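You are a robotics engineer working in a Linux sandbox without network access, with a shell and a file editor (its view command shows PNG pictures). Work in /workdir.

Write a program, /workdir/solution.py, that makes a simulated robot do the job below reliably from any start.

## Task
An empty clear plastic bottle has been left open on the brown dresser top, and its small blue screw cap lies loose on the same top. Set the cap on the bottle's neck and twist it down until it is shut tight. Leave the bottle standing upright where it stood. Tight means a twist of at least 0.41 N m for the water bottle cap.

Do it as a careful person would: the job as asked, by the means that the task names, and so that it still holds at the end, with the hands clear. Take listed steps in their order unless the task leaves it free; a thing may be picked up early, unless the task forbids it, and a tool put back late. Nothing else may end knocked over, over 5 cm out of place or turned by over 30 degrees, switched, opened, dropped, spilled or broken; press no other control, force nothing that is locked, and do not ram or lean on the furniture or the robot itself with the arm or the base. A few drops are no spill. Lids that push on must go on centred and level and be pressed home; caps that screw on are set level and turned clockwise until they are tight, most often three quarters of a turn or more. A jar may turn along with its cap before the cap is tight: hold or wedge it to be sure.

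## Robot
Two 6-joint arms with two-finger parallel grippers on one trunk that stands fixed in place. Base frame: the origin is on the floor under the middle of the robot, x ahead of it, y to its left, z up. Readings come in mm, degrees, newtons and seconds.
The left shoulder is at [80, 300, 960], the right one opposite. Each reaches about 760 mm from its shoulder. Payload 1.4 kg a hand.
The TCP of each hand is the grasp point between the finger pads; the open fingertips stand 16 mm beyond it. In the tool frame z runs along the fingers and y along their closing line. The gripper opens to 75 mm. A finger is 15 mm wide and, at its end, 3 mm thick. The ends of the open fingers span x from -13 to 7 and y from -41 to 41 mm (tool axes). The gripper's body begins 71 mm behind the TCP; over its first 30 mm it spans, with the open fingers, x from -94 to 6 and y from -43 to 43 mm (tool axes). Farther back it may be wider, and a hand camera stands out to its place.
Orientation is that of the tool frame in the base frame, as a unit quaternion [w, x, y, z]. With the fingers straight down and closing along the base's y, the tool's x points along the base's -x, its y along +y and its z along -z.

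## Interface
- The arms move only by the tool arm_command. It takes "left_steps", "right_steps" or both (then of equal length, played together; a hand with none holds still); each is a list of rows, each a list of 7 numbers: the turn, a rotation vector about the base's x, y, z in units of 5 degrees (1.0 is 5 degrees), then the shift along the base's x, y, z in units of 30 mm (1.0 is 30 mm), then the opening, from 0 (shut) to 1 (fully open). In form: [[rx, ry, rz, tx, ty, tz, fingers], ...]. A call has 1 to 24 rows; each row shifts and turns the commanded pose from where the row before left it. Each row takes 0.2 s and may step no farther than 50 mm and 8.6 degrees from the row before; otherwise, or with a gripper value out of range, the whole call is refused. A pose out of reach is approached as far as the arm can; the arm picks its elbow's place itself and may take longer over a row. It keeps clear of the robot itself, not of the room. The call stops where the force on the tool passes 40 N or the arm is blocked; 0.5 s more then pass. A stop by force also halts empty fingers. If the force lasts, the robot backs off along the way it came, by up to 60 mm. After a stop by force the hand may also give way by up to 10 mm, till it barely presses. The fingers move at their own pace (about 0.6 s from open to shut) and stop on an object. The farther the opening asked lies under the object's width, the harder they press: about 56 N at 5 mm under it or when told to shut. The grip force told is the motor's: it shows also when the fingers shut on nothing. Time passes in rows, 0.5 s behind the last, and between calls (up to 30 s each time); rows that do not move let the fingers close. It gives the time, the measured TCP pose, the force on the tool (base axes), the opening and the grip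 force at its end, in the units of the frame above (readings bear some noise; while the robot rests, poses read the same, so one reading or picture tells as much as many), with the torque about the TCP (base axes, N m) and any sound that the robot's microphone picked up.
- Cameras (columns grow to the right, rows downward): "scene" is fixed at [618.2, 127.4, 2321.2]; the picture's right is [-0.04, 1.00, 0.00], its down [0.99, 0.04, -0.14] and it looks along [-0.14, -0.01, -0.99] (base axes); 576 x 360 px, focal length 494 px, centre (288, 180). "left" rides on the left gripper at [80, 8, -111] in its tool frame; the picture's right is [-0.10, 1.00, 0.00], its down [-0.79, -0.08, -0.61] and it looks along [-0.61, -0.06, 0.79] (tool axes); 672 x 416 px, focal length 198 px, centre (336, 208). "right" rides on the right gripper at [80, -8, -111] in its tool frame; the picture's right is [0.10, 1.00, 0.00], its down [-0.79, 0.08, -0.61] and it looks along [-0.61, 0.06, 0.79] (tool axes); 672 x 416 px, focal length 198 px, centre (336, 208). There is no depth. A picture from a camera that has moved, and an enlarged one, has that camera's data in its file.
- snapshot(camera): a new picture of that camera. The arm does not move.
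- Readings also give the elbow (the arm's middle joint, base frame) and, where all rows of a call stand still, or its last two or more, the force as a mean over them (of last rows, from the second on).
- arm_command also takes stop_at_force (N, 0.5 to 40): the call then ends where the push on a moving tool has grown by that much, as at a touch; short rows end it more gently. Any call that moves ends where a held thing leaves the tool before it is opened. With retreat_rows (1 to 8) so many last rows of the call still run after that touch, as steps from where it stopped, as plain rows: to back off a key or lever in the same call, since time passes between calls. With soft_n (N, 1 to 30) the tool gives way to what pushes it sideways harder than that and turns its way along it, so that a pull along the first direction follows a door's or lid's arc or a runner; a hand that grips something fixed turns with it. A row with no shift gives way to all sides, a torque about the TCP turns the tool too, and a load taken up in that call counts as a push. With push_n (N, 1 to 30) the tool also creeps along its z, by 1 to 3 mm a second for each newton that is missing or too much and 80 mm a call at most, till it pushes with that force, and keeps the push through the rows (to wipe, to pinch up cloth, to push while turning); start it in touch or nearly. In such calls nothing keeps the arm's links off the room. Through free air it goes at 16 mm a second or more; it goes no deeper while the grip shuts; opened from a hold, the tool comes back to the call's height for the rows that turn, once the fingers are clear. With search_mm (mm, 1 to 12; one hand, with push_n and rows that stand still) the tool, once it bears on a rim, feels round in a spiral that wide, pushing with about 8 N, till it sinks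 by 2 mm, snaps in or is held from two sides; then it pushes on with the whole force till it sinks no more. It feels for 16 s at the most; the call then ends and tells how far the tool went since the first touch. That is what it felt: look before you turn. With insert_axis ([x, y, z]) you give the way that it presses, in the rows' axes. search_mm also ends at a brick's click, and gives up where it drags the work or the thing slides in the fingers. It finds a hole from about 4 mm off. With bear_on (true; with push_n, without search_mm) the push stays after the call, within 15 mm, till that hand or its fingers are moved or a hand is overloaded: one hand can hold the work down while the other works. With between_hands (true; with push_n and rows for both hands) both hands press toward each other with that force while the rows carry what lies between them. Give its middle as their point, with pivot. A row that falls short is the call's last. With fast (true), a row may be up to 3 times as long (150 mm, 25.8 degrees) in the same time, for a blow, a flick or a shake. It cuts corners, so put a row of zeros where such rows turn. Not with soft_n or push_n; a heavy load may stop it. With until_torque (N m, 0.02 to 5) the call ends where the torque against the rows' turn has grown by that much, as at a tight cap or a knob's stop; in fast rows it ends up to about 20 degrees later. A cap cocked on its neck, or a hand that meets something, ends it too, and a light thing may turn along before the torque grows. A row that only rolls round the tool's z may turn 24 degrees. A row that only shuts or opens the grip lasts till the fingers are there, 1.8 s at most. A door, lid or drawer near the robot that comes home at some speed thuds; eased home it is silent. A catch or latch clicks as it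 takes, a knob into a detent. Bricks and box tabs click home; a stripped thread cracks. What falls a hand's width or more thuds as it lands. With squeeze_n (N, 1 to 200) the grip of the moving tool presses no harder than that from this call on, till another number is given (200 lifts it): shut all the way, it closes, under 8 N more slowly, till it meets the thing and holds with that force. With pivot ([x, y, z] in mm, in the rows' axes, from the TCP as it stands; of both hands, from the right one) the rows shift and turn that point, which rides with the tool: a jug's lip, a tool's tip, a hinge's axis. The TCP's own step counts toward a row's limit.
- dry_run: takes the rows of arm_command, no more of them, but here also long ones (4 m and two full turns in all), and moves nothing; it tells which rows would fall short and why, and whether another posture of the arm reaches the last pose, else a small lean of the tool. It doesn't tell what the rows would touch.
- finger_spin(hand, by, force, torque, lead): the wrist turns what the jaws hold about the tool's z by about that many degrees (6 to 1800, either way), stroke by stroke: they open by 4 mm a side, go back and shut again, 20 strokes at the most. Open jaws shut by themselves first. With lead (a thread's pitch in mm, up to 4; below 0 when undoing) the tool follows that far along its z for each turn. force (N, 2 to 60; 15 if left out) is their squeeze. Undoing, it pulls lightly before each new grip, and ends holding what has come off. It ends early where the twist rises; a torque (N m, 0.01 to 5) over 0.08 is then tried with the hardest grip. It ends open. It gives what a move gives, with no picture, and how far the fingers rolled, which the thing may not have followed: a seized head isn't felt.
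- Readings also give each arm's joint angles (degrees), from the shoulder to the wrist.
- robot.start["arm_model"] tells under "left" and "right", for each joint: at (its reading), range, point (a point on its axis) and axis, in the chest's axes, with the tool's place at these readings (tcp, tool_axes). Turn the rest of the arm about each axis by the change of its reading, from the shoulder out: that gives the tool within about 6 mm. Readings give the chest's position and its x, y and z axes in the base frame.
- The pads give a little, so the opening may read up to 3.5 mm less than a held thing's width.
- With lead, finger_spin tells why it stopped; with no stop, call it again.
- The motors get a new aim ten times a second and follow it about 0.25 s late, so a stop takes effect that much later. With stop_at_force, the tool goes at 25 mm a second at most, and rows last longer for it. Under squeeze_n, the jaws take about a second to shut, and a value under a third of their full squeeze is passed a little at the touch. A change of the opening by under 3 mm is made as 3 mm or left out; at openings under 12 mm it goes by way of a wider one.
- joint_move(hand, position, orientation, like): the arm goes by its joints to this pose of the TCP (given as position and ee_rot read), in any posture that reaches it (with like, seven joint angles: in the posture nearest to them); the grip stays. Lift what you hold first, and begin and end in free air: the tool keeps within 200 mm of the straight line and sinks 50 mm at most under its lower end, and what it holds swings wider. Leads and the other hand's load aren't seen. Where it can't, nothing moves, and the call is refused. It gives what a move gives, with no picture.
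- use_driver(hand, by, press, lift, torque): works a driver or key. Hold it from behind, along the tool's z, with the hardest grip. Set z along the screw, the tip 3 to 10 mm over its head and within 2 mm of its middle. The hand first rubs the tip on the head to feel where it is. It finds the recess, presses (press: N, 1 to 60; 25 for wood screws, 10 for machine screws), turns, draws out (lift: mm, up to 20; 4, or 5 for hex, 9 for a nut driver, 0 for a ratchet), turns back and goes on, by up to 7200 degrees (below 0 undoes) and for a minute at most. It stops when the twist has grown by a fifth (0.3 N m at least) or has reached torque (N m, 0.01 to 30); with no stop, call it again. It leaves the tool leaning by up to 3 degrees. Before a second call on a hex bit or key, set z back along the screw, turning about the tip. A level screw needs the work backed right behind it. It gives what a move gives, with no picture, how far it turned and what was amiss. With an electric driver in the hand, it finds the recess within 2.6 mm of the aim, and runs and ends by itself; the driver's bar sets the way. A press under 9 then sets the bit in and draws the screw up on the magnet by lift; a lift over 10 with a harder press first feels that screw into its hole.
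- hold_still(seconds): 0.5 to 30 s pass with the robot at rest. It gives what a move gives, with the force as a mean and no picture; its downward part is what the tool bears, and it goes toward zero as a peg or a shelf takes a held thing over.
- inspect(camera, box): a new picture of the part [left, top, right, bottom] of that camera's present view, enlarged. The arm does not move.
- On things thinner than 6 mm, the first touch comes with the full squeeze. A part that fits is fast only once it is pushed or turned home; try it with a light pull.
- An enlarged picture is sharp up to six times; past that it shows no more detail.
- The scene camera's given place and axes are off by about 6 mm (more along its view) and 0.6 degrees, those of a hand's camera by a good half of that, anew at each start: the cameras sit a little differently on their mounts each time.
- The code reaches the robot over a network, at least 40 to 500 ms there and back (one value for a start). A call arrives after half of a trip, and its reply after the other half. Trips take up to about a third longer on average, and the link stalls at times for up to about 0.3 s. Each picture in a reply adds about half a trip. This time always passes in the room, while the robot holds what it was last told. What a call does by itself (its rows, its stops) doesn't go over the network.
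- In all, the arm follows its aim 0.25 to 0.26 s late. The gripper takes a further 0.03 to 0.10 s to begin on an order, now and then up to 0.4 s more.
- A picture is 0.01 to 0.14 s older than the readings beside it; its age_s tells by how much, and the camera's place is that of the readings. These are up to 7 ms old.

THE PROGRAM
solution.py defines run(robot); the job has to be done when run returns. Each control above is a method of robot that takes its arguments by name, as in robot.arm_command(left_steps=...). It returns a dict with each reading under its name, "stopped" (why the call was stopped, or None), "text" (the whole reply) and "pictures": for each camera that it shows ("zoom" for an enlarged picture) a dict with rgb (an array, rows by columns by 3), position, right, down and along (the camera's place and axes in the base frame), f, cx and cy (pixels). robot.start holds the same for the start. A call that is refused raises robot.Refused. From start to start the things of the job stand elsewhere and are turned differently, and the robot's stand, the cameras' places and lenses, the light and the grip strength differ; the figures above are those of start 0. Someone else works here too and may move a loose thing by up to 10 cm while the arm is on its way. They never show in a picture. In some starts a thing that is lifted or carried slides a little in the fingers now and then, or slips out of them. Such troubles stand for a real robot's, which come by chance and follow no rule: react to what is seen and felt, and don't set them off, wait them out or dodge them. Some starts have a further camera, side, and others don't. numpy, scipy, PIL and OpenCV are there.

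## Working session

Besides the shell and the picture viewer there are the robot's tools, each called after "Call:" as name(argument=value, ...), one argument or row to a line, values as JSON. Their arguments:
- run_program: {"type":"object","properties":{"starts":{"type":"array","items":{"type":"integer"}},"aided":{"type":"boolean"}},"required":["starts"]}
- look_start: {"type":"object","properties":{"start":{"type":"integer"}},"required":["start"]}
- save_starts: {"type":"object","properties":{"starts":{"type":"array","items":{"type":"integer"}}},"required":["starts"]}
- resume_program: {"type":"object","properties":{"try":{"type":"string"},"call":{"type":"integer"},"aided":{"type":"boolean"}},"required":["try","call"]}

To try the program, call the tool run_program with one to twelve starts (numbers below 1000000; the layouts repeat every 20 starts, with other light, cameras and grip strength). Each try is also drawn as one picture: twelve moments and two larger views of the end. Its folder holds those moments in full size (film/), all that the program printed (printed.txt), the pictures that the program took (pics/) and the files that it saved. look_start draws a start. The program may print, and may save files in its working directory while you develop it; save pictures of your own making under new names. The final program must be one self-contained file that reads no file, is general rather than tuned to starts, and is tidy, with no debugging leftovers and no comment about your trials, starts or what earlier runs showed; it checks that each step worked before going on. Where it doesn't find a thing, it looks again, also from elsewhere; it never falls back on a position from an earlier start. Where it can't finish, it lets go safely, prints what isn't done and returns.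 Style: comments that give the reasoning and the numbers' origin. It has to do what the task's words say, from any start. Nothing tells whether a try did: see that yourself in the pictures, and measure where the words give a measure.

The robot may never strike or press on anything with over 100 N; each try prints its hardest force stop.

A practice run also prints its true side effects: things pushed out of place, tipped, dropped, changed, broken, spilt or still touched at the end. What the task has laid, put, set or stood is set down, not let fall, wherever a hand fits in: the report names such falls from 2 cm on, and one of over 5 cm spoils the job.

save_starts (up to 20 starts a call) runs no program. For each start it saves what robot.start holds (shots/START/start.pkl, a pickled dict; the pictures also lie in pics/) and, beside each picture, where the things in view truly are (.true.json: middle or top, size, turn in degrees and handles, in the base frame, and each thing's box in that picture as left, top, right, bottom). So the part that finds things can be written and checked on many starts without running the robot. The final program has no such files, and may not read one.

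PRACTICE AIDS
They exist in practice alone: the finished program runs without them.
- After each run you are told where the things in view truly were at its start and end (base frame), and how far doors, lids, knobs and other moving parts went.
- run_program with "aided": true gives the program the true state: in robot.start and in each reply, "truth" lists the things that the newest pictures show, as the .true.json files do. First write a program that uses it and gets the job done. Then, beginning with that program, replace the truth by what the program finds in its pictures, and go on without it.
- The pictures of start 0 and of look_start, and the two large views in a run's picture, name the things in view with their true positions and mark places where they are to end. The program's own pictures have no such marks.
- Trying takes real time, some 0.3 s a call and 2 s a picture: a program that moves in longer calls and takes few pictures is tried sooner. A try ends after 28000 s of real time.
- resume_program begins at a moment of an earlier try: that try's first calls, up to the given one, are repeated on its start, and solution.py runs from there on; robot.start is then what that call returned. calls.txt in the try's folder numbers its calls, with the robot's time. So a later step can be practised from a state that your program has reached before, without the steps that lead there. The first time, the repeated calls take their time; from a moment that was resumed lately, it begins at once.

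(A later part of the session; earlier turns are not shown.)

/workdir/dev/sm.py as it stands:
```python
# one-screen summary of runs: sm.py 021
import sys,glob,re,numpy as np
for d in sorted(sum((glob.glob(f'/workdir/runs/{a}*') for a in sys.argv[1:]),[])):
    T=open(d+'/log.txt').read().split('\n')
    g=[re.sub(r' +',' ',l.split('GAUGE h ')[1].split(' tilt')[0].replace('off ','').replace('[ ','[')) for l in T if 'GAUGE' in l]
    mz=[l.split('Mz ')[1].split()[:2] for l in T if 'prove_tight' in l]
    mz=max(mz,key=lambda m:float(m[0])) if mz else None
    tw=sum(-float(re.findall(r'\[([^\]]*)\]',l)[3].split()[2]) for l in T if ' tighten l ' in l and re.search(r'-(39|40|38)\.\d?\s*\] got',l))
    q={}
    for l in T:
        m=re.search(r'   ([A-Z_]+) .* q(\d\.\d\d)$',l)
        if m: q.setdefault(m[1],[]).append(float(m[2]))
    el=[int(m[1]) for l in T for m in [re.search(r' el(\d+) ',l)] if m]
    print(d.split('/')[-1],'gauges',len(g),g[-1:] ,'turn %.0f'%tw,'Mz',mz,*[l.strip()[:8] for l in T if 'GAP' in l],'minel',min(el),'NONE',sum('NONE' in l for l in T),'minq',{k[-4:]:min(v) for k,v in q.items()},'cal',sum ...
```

```bash
cd /workdir/dev
python3 sm.py 021; grep -E "GAUGE|PRINT" ../runs/021_start14/log.txt | sed 's/  */ /g; s/GAUGE//; s/ off//; s/ h /|/; s/tilt/t/; s/PRINT.*/\n/' | tr -d '\n' | cut -c1-1500; echo; grep "INHAND cap" ../runs/021_start14/log.txt; grep -E "CAP_HELD|RING" ../runs/021_start14/log.txt | sed 's/  */ /g' | sed -n '1,12p' | cut -c1-110
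```

```text
021_start10 gauges 13 ['-10.4 [1.1 0.5]'] turn 259 Mz ['0.71', '-0.58'] GAP 4.20 minel 44 NONE 3 minq {'TTLE': 0.75, 'FREE': 0.95, 'HELD': 0.97, 'RING': 0.96, 'BOVE': 0.89} cal 2
021_start11 gauges 14 ['-11.6 [1.7 -0. ]'] turn 262 Mz ['0.71', '-0.52'] GAP 4.00 minel 40 NONE 0 minq {'TTLE': 0.76, 'FREE': 0.91, 'HELD': 0.87, 'RING': 0.93, 'BOVE': 0.9} cal 2
021_start13 gauges 11 ['-10.2 [1.1 0.2]'] turn 259 Mz ['0.74', '-0.63'] GAP 4.20 minel 46 NONE 1 minq {'TTLE': 0.77, 'FREE': 0.93, 'HELD': 0.93, 'RING': 1.0, 'BOVE': 0.9} cal 2
021_start14 gauges 88 ['-6.2 [4.5 0.1]'] turn 0 Mz None minel 40 NONE 0 minq {'TTLE': 0.75, 'FREE': 0.96, 'HELD': 0.75, 'RING': 1.0} cal 2 Trying again: the cap did not go onto the neck. Trying again: the cap did not go onto the neck. Trying again: the cap did not go onto the neck. Trying again: the cap did not go onto the neck. Trying again: the cap did not go onto the neck. Trying again: the cap did not go onto the neck. Not done: closing the bottle (the cap did not go onto the neck)
021_start19 gauges 11 ['-10.0 [1.3 0.2]'] turn 266 Mz ['0.73', '-0.58'] GAP 4.20 minel 39 NONE 0 minq {'TTLE': 0.77, 'FREE': 0.89, 'HELD': 0.92, 'RING': 0.97, 'BOVE': 0.86} cal 2
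 |59.5 [ 2.1 -0.7] t [ 1.6 -1.8] |16.4 [ 6.2 -3.3] t [ 9.6 -4. ] |21.1 [ 5.1 -0.5] t [10.2 -2.8] |14.5 [ 3.9 -0.2] t [10.9 -3.2] |8.3 [ 3.8 -0.3] t [10.5 -3.2] |1.0 [ 3.6 -0.2] t [10.5 -3.5] |-4.9 [ 2.3 -0.4] t [10.7 -3.5] |-7.4 [ 2.7 -1.1] t [ 6.9 -2.7] |-6.9 [ 4.9 -1. ] t [ 3.5 -1.4] |-6.6 [ 6.8 -0.5] t [ 0.9 -1. ] |-6.3 [ 7.6 -1. ] t [-0.4 -0.6] |-6.3 [ 7.9 -1.1] t [-0.5 0. ] |-6.2 [ 7.8 -1.1] t [-0.8 -0. ] |62.7 [-13.2 -0.1] t [-1.8 -0.6] |26.2 [ 6. -2.3] t [ 8.4 -3.2] |20.9 [ 2.6 -0.4] t [10.8 -2.9] |13.4 [5.7 1.1] t [10.6 -3.2] |5.8 [2.5 1.1] t [11.2 -3.8] |7.1 [4.1 0.3] t [10.7 -3.2] |2.2 [3.2 0.4] t [10.3 -3.3] |-1.5 [ 3.4 -0.4] t [10.2 -3.2] |-4.0 [ 0.6 -0.8] t [10.5 -2.9] |-4.9 [-3.2 -0.4] t [10.4 -3.4] |-7.2 [-1.6 -1.8] t [ 7.2 -2.3] |-7.0 [ 3.1 -2. ] t [ 3.4 -1.3] |-6.7 [ 6.3 -2.3] t [ 1.3 -0.6] |-6.3 [ 7.7 -2.5] t [-0.7 -0.1] |-6.3 [ 8.4 -2.5] t [-0.9 -0.4] |-6.3 [ 8. -2.7] t [-0.6 -0.3] |63.4 [-11.5 -1.1] t [-2.8 -0.5] |25.2 [ 2.6 -2.5] t [ 9.2 -3.6] |13.9 [ 6.1 -0.8] t [10.6 -3.2] |7.4 [ 4.2 -0.8] t [10.9 -3.3] |-0.7 [ 3.4 -0.7] t [10.9 -3.4] |-3.4 [-1.5 -0.1] t [10.3 -3.3] |-6.8 [-2.7 -0.5] t [ 7.3 -2.2] |-7.2 [ 1. -0.4] t [ 3.3 -0.9] |-6.7 [ 4.2 -0.1] t [ 1. -0.9] |-6.3 [ 6.7 -0.5] t [-0.4 -0.4] |-6.3 [ 6.6 -0.6] t [-0.4 0. ] |-6.2 [ 7.2 -0.4] t [-0.8 -0.5] |63.3 [-12.3 -0.9] t [-1. -0.8] |24.6 [ 5. -3.] t [ 7.7 -3.4] |10.7 [ 5.3 -0.7] t [10.5 -3.3] |9.7 [ 5.1 -0.3] t [10.4 -3.6] |7.1 [ 3.1 -0.3] t [10.8 -3.2] |0.5 [ 2.3 -0.2] t [10.8 -3.3] |-1.5 [-1.7 0.8] t

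      INHAND cap [ 2.6  0.  10.2] [-41.  -0. -40.]
      INHAND cap [ 2.7 -0.4  9.7] [-40.9   0.1 -40.1]
#47 CAP_HELD [672.4 222.7 930. ] d [ 3.5 0.7 -0.9] ax [0. 1.2] q0.97
#49 CAP_HELD [653.3 223.4 963. ] d [-0.5 -0.3 0.2] ax [1.5 1.1] q1.00
#53 CAP_HELD [392.6 195.1 992.5] d [15.2 -5.2 -5.8] ax [ 3.3 -2.6] q0.93
#53 RING [388. 197.8 907.1] d [ 7.8 -2.7 -10.5] ax [ 1.7 -0.7] q1.00
#55 CAP_HELD [395.6 195.2 949.8] d [ 2.3 -0.5 -0.5] ax [12.1 -3.5] q0.76
#55 RING [387.4 200.3 907.8] d [-0.6 2.6 0.6] ax [2.5 0.5] q1.00
#57 CAP_HELD [395.5 197.7 954.4] d [-0.1 -1. -0.2] ax [12.9 -2.5] q0.78
#57 RING [387. 199.9 907.8] d [-0.4 -0.5 0. ] ax [2.7 0.3] q1.00
#59 CAP_HELD [394.1 198.9 947.9] d [ 0. 0.4 -0.1] ax [13.3 -2.6] q0.83
#59 RING [387.2 200.2 907.8] d [ 0.2 0.4 -0. ] ax [2.4 0.6] q1.00
#61 CAP_HELD [393.4 198.9 941.9] d [-0.3 0.1 0.7] ax [13.1 -2.5] q0.76
#61 RING [386.9 200.3 908. ] d [-0.3 0.1 0.2] ax [2.5 0.7] q1.00
```

```bash
cd /workdir/dev && ls && cat p0_head.py p1_vis.py
```

```text
build.sh
common.py
d1.py
d2.py
dbg.py
e1.py
e10.py
e11.py
e2.py
e3.py
e4.py
e5.py
e6.py
e7.py
e8.py
e9.py
k1.py
k2.py
kin.py
lg.sh
lib0.py
m.png
m0.png
m1.png
mont.py
p0_head.py
p1_vis.py
p2_arm.py
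p3_task.py
replay.py
sm.py
t1.py
t2.py
t3.py
v1.py
v2.py
v3.py
v4.py
v5.py
v6.py
v7.py
vis0.py
import cv2
import numpy as np
from scipy.ndimage import gaussian_filter1d, map_coordinates
from scipy.spatial.transform import Rotation

UP = np.array([0.0, 0.0, 1.0])

# Sizes in mm. Heights on the bottle count from its foot.
TOP_Z = 922.0
BOTTLE_RADIUS = 30.0
LABEL_LOW, BAND_LOW, BAND_HIGH = 49.0, 80.2, 93.6
RING_HEIGHT, MOUTH_HEIGHT = 205.0, 223.0
RING_RADIUS = 16.9
CAP_RADIUS, CAP_HEIGHT = 17.0, 16.0


# ---------------------------------------------------------------- geometry

def norm(v):
    return float(np.linalg.norm(v))


def unit(v):
    v = np.asarray(v, float)
    return v / np.maximum(np.linalg.norm(v, axis=-1, keepdims=True), 1e-9)


def across(v, axis):
    """The part of v that is square to a unit axis."""
    return v - axis * (v @ axis)


def turn(vector):
    """Rotation matrix of a rotation vector in degrees."""
    return Rotation.from_rotvec(np.radians(vector)).as_matrix()


def turn_of(matrix):
    return np.degrees(Rotation.from_matrix(matrix).as_rotvec())


def swing(a, b):
    """Rotation vector, in degrees, that takes unit vector a to b by the shortest way."""
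    normal = np.cross(a, b)
    return unit(normal) * np.degrees(np.arctan2(norm(normal), a @ b))


# ------------------------------------------------------------------ vision

class View:
    """A picture with its pinhole camera, in the base frame."""

    def __init__(self, picture, shift=0.0):
        self.origin = np.array(picture["position"], float) + shift
        self.axes = np.array([picture["right"], picture["down"], picture["along"]], float)
        self.f = float(picture["f"])
        self.centre = np.array([picture["cx"], picture["cy"]], float)
        self.rgb = np.asarray(picture["rgb"], np.float32)
        self.size = np.array(self.rgb.shape[1::-1], float)

    def depth(self, points):
        return (points - self.origin) @ self.axes[2]

    def project(self, points):
        local = (points - self.origin) @ self.axes.T
        return self.centre + self.f * local[..., :2] / np.maximum(local[..., 2:], 1.0)

    def rays(self, pixels):
        flat = (pixels - self.centre) / self.f
        return unit(flat @ self.axes[:2] + self.axes[2])

    def shows(self, pixels, margin=3):
        return ((pixels > margin) & (pixels < self.size - margin)).all(-1)

    def colours(self, pixels):
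        where = [pixels[..., 1] - 0.5, pixels[..., 0] - 0.5]
        return np.stack([map_coordinates(self.rgb[..., k], where, order=1, mode="nearest")
                         for k in range(3)], -1)


# Colour mixes that fall from the inside of an edge to its outside; ANY takes every change.
SKY, ROYAL, WHITE, ANY = (-1, 0, 1), (0, -1, 1), (0.4, 0.4, 0.2), (0, 0, 0)


def log_ratio(rgb, channel):
    """Blue over red (0) or green (1): nearly the same in sun and in shade."""
    return np.log((rgb[..., 2] + 8) / (rgb[..., channel] + 8))


class Shape:
    """The visible edges of a round thing.

    An edge is a path from (u, h) to (u, h) on a cylinder, run anticlockwise round the
    patch that it bounds. h is the height on the axis. u goes round it: 0 faces the camera,
    +1 and -1 are the two outlines, 2 is the back. fillet is the edge's own rounding.
    """

    def __init__(self, radius, height, channel, levels, edges):
        # The blue patch by which the thing is first noticed, and the log ratios that cut it out.
        self.radius, self.height, self.channel, self.levels = radius, height, channel, levels
        rows = []
        for mix, r, fillet, start, end, count in edges:
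            step = (np.array(end, float) - start) / count
            rows += [[*(start + (k + 0.5) * step), *step, r - fillet, fillet, *mix]
                     for k in range(count)]
        rows = np.array(rows)
        self.place, self.step = rows[:, :2], rows[:, 2:4]
        self.r, self.fillet, self.mix = rows[:, 4], rows[:, 5], rows[:, 6:]

    def outline(self, view, thing):
        """Pixels of the edge points and their outward normals."""
        centre, axis = thing.centre, thing.axis
        flatten = np.eye(3) - np.outer(thing.squash, unit(thing.squash))
        radial = np.linalg.solve(flatten, across(view.origin - centre, axis))
        front = unit(radial)
        limb = np.arccos(min(self.radius / max(norm(radial), 1.0), 0.95))

        def points(place):
            angle = np.interp(place[:, 0], [-2, -1, 1, 2, 3],
                              [-np.pi, -limb, limb, np.pi, 2 * np.pi - limb])
            out = np.outer(np.cos(angle), front) + np.outer(np.sin(angle), np.cross(axis, front))
            return centre + self.r[:, None] * out @ flatten + np.outer(place[:, 1], axis)

        here = points(self.place)
        pixels = view.project(here)
        normals = unit(view.project(points(self.place + 0.05 * self.step)) - pixels)[:, ::-1] * [-1, 1]
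        rounding = self.fillet * view.f / np.maximum(view.depth(here), 1.0)
        return pixels + normals * rounding[:, None], normals


def bottle_shape():
    """The clear wall hardly shows, so the bottle is known by its label and blue band."""
    r = BOTTLE_RADIUS
    return Shape(r, (BAND_LOW + BAND_HIGH) / 2, 1, (0.28, 0.35, 0.42, 0.49, 0.56), [
        (ROYAL, r, 0, (-0.9, BAND_LOW), (0.9, BAND_LOW), 24),
        (ROYAL, r, 0, (0.9, BAND_HIGH), (-0.9, BAND_HIGH), 24),
        (ROYAL, r, 0, (1, BAND_LOW + 2), (1, BAND_HIGH - 2), 8),
        (ROYAL, r, 0, (-1, BAND_HIGH - 2), (-1, BAND_LOW + 2), 8),
        (WHITE, r, 0, (-0.9, LABEL_LOW), (0.9, LABEL_LOW), 24),
        (ANY, r, 0, (1, LABEL_LOW + 2), (1, BAND_LOW - 2), 14),
        (ANY, r, 0, (-1, BAND_LOW - 2), (-1, LABEL_LOW + 2), 14)])


def cap_shape(*parts):
    """The cap's top greys at a grazing view, so its far edge is taken by any change of colour."""
    r, h = CAP_RADIUS, CAP_HEIGHT / 2
    edges = {
        "sides": [(SKY, r, 0, (1, 1 - h), (1, h - 2), 12), (SKY, r, 0, (-1, h - 2), (-1, 1 - h), 12)],
        "rim": [(SKY, r, 0.4, (-0.9, 0.4 - h), (0.9, 0.4 - h), 52)],
        "far top": [(ANY, r, 1.0, (1.35, h - 1), (2.65, h - 1), 24)],
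        "blue top": [(SKY, r, 1.0, (1.03, h - 1), (2.97, h - 1), 48)]}
    return Shape(r, 0.0, 0, (0.6, 0.8, 1.0, 1.2, 1.4), [edge for part in parts for edge in edges[part]])


BOTTLE = bottle_shape()
CAP_FREE = cap_shape("sides", "rim", "far top")
# The fingers hide the sides of a held cap. From above, the rim merges with the neck's ring.
CAP_HELD = cap_shape("rim", "far top")
CAP_ABOVE = cap_shape("sides", "blue top")
# The blue ring under the thread stands for the clear neck. Its back is seen through the neck.
RING = Shape(RING_RADIUS, 0.0, 0, (0.25, 0.4, 0.6, 0.8),
             [(SKY, RING_RADIUS, 0.9, (-1.3, 0), (1.3, 0), 72)])


class Sighting:
    """A thing's centre and axis. squash is the direction in which a grip flattens it, times the
    share of its width that is lost; quality is the share of its edges that a picture bore out."""

    def __init__(self, centre, axis, squash=(0, 0, 0)):
        self.centre, self.axis, self.squash = np.array(centre, float), unit(axis), np.array(squash, float)
        self.quality = 1.0

    def at(self, height):
        return self.centre + height * self.axis


def nearest_edges(view, shape, pixels, normals, reach):
    """For each edge point, how far along its normal the picture's edge lies, and how strong."""
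    offsets = np.arange(-reach - 3, reach + 3.01, 0.5)
    line = pixels[:, None] + normals[:, None] * offsets[:, None]
    aside = (normals[:, ::-1] * [-1, 1])[:, None]
    colours = sum(view.colours(line + k * aside) for k in (-1, 0, 1)) / 3
    fall = -2 * gaussian_filter1d(colours, 2, axis=1, order=1)
    strength = np.where(shape.mix.any(1)[:, None], (fall * shape.mix[:, None]).sum(-1),
                        0.6 * np.linalg.norm(fall, axis=-1))
    favour = np.exp(-0.5 * (offsets / (1.2 * reach)) ** 2)
    best = np.argmax((strength * favour)[:, 6:-6], 1) + 6
    before, peak, after = (strength[np.arange(len(best)), best + k] for k in (-1, 0, 1))
    fraction = np.clip(0.5 * (before - after) / np.minimum(before - 2 * peak + after, -1e-6), -1, 1)
    return offsets[best] + 0.5 * fraction, peak


def fit(view, shape, guess, slack=3.0, lean=6.0):
    """Draw a shape onto the picture's edges, from a guess some slack mm and lean degrees off."""
    sideways = unit(np.cross(guess.axis, view.origin - guess.centre))
    tips = np.array([sideways, np.cross(guess.axis, sideways)])
    pivot = guess.at(shape.height)
    px_per_mm = view.f / max(view.depth(pivot), 30.0)
    # Depth shows only as size, so the guess is trusted less along the view than across it.
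    prior = np.diag([0, 0, 0, 1 / lean, 1 / lean, 1 / 2.0])
    prior[:3, :3] = view.axes / (slack * np.array([[2], [2], [6]]))

    def pose(x):
        axis = unit(guess.axis + np.radians(x[3:5]) @ tips)
        squash = unit(guess.squash) * np.clip(norm(guess.squash) + x[5] / 100, 0.001, 0.25)
        return Sighting(pivot + x[:3] - shape.height * axis, axis, squash)

    x = np.zeros(6)
    reach = max(slack * px_per_mm, 2.5)
    for _ in range(8):
        pixels, normals = shape.outline(view, pose(x))
        seen = view.shows(pixels)
        offset, strength = nearest_edges(view, shape, pixels, normals, reach)
        trust = np.clip(strength / 6, 0, 1) * seen * (strength > 1.5)
        slopes = np.stack([((shape.outline(view, pose(x + 0.05 * e))[0] - pixels) * normals).sum(1) / 0.05
                           for e in np.eye(6)], 1)
        step, miss = np.zeros(6), offset
        for width in (reach, reach / 2, reach / 5, reach / 5):
            weighted = slopes.T * trust / (1 + (miss / width) ** 2)
            step = np.linalg.solve(weighted @ slopes + prior.T @ prior,
                                   weighted @ offset - prior.T @ prior @ x)
            miss = offset - slopes @ step
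        x = x + step
        reach = max(0.6 * reach, 2.5)
    borne_out = seen & (strength > 1.5) & (np.abs(miss) < 1.0)
    # Edges outside the picture count half against the fit.
    thing = pose(x)
    thing.quality = borne_out.sum() / (0.5 * seen.sum() + 0.5 * len(seen))
    return thing


def blue_patches(view, shape, axis, squash=(0, 0, 0)):
    """Where the shape would be for each blue patch, going by the patch's width."""
    ratio = log_ratio(cv2.GaussianBlur(view.rgb, (0, 0), 0.7), shape.channel)
    guesses = []
    for level in shape.levels:
        count, labels, stats, _ = cv2.connectedComponentsWithStats((ratio > level).astype(np.uint8))
        for k in np.nonzero(stats[1:, cv2.CC_STAT_AREA] >= 20)[0] + 1:
            rays = view.rays(np.argwhere(labels == k)[:, ::-1] + 0.5)
            middle = unit(rays.mean(0))
            sideways = unit(np.cross(axis, middle))
            left, right = np.percentile(rays @ sideways, [0.5, 99.5])
            distance = 2 * shape.radius * (1 - norm(squash)) / (right - left + 1 / view.f)
            sight = unit(middle + sideways * (left + right) / 2)
            # The patch is the whole thing, or just its near wall, 3/4 of a radius before the axis.
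            level_sight = across(sight, axis)
            for bulge in (0.0, 0.75 * shape.radius):
                near = view.origin + sight * (distance - bulge / max(norm(level_sight), 0.3))
                guess = Sighting(near + bulge * unit(level_sight) - shape.height * axis, axis, squash)
                if all(norm(guess.centre - other.centre) > 0.015 * distance for other in guesses):
                    guesses.append(guess)
    return guesses


def stands_out(view, shape, thing):
    """Whether a small, far thing has the shape's own blue within and less of it without."""
    pixels, normals = shape.outline(view, thing)
    blue = (shape.mix.min(1) < 0) & view.shows(pixels)
    if not blue.any():
        return False
    inset = 4.0 * view.f / max(view.depth(thing.at(shape.height)), 30.0)
    inside, outside = (log_ratio(view.colours(pixels[blue] + k * normals[blue]), shape.channel)
                       for k in (-inset, inset + 2))
    return min(np.percentile(inside, 75), 2 * np.median(inside - outside)) > shape.levels[0]


def sightings(view, shape, guesses, plausible):
    """The guesses that grow into a good and plausible fit, best first."""
    found = [fit(view, shape, guess) for guess in guesses]
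    found = [thing for thing in found if thing.quality >= 0.6 and plausible(thing)]
    return sorted(found, key=lambda thing: -thing.quality)


def recognise(view, shape, guess, within, allowed=lambda thing: True):
    """The thing that lies within so many mm of the guess, or None."""
    def near(thing, margin=0.0):
        return (norm(thing.at(shape.height) - guess.at(shape.height)) < within + margin
                and thing.axis @ guess.axis > 0.85 and allowed(thing))

    found = sightings(view, shape, [guess], near)
    if not found or found[0].quality < 0.85:
        patches = [patch for patch in blue_patches(view, shape, guess.axis, guess.squash) if near(patch, 25.0)]
        found += sightings(view, shape, patches, near)
    if not found:
        return None
    # A second pass from the best fit frees it from the pull of its guess.
    return fit(view, shape, max(found, key=lambda thing: thing.quality), slack=1.5)


def ring_gap(view, cap):
    """How far the ring's middle lies under the rim of a cap that sits on the neck, in mm."""
    gaps = np.arange(3.0, 14.0, 0.1)
    strengths = []
    for gap in gaps:
        pixels, normals = RING.outline(view, Sighting(cap.at(-CAP_HEIGHT / 2 - gap), cap.axis))
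        fall = (view.colours(pixels - 2 * normals) - view.colours(pixels + 2 * normals)) @ SKY
        strengths.append(np.median(fall[16:-16]))
    return gaps[np.argmax(strengths)] if max(strengths) > 4 else None


def fingertip(view, seed, expected):
    """The pixel at the end of the dark finger that covers the seed pixel, or None."""
    if not view.shows(np.array([seed, expected]), 45).all():
        return None
    grey = cv2.GaussianBlur(view.rgb.max(-1), (0, 0), 1)
    (su, sv), (eu, ev) = seed.astype(int), expected.astype(int)
    finger = np.median(grey[sv - 8:sv + 8, su - 8:su + 8])
    wall = np.median(grey[ev - 40:ev + 10, eu - 40:eu + 40])
    _, labels = cv2.connectedComponents((grey < finger + 0.4 * (wall - finger)).astype(np.uint8))
    if wall < 1.5 * finger or labels[sv, su] == 0:
        return None
    dark = np.argwhere(labels == labels[sv, su])
    return dark[dark[:, 0] < dark[:, 0].min() + 6].mean(0)[::-1] + 0.5
```

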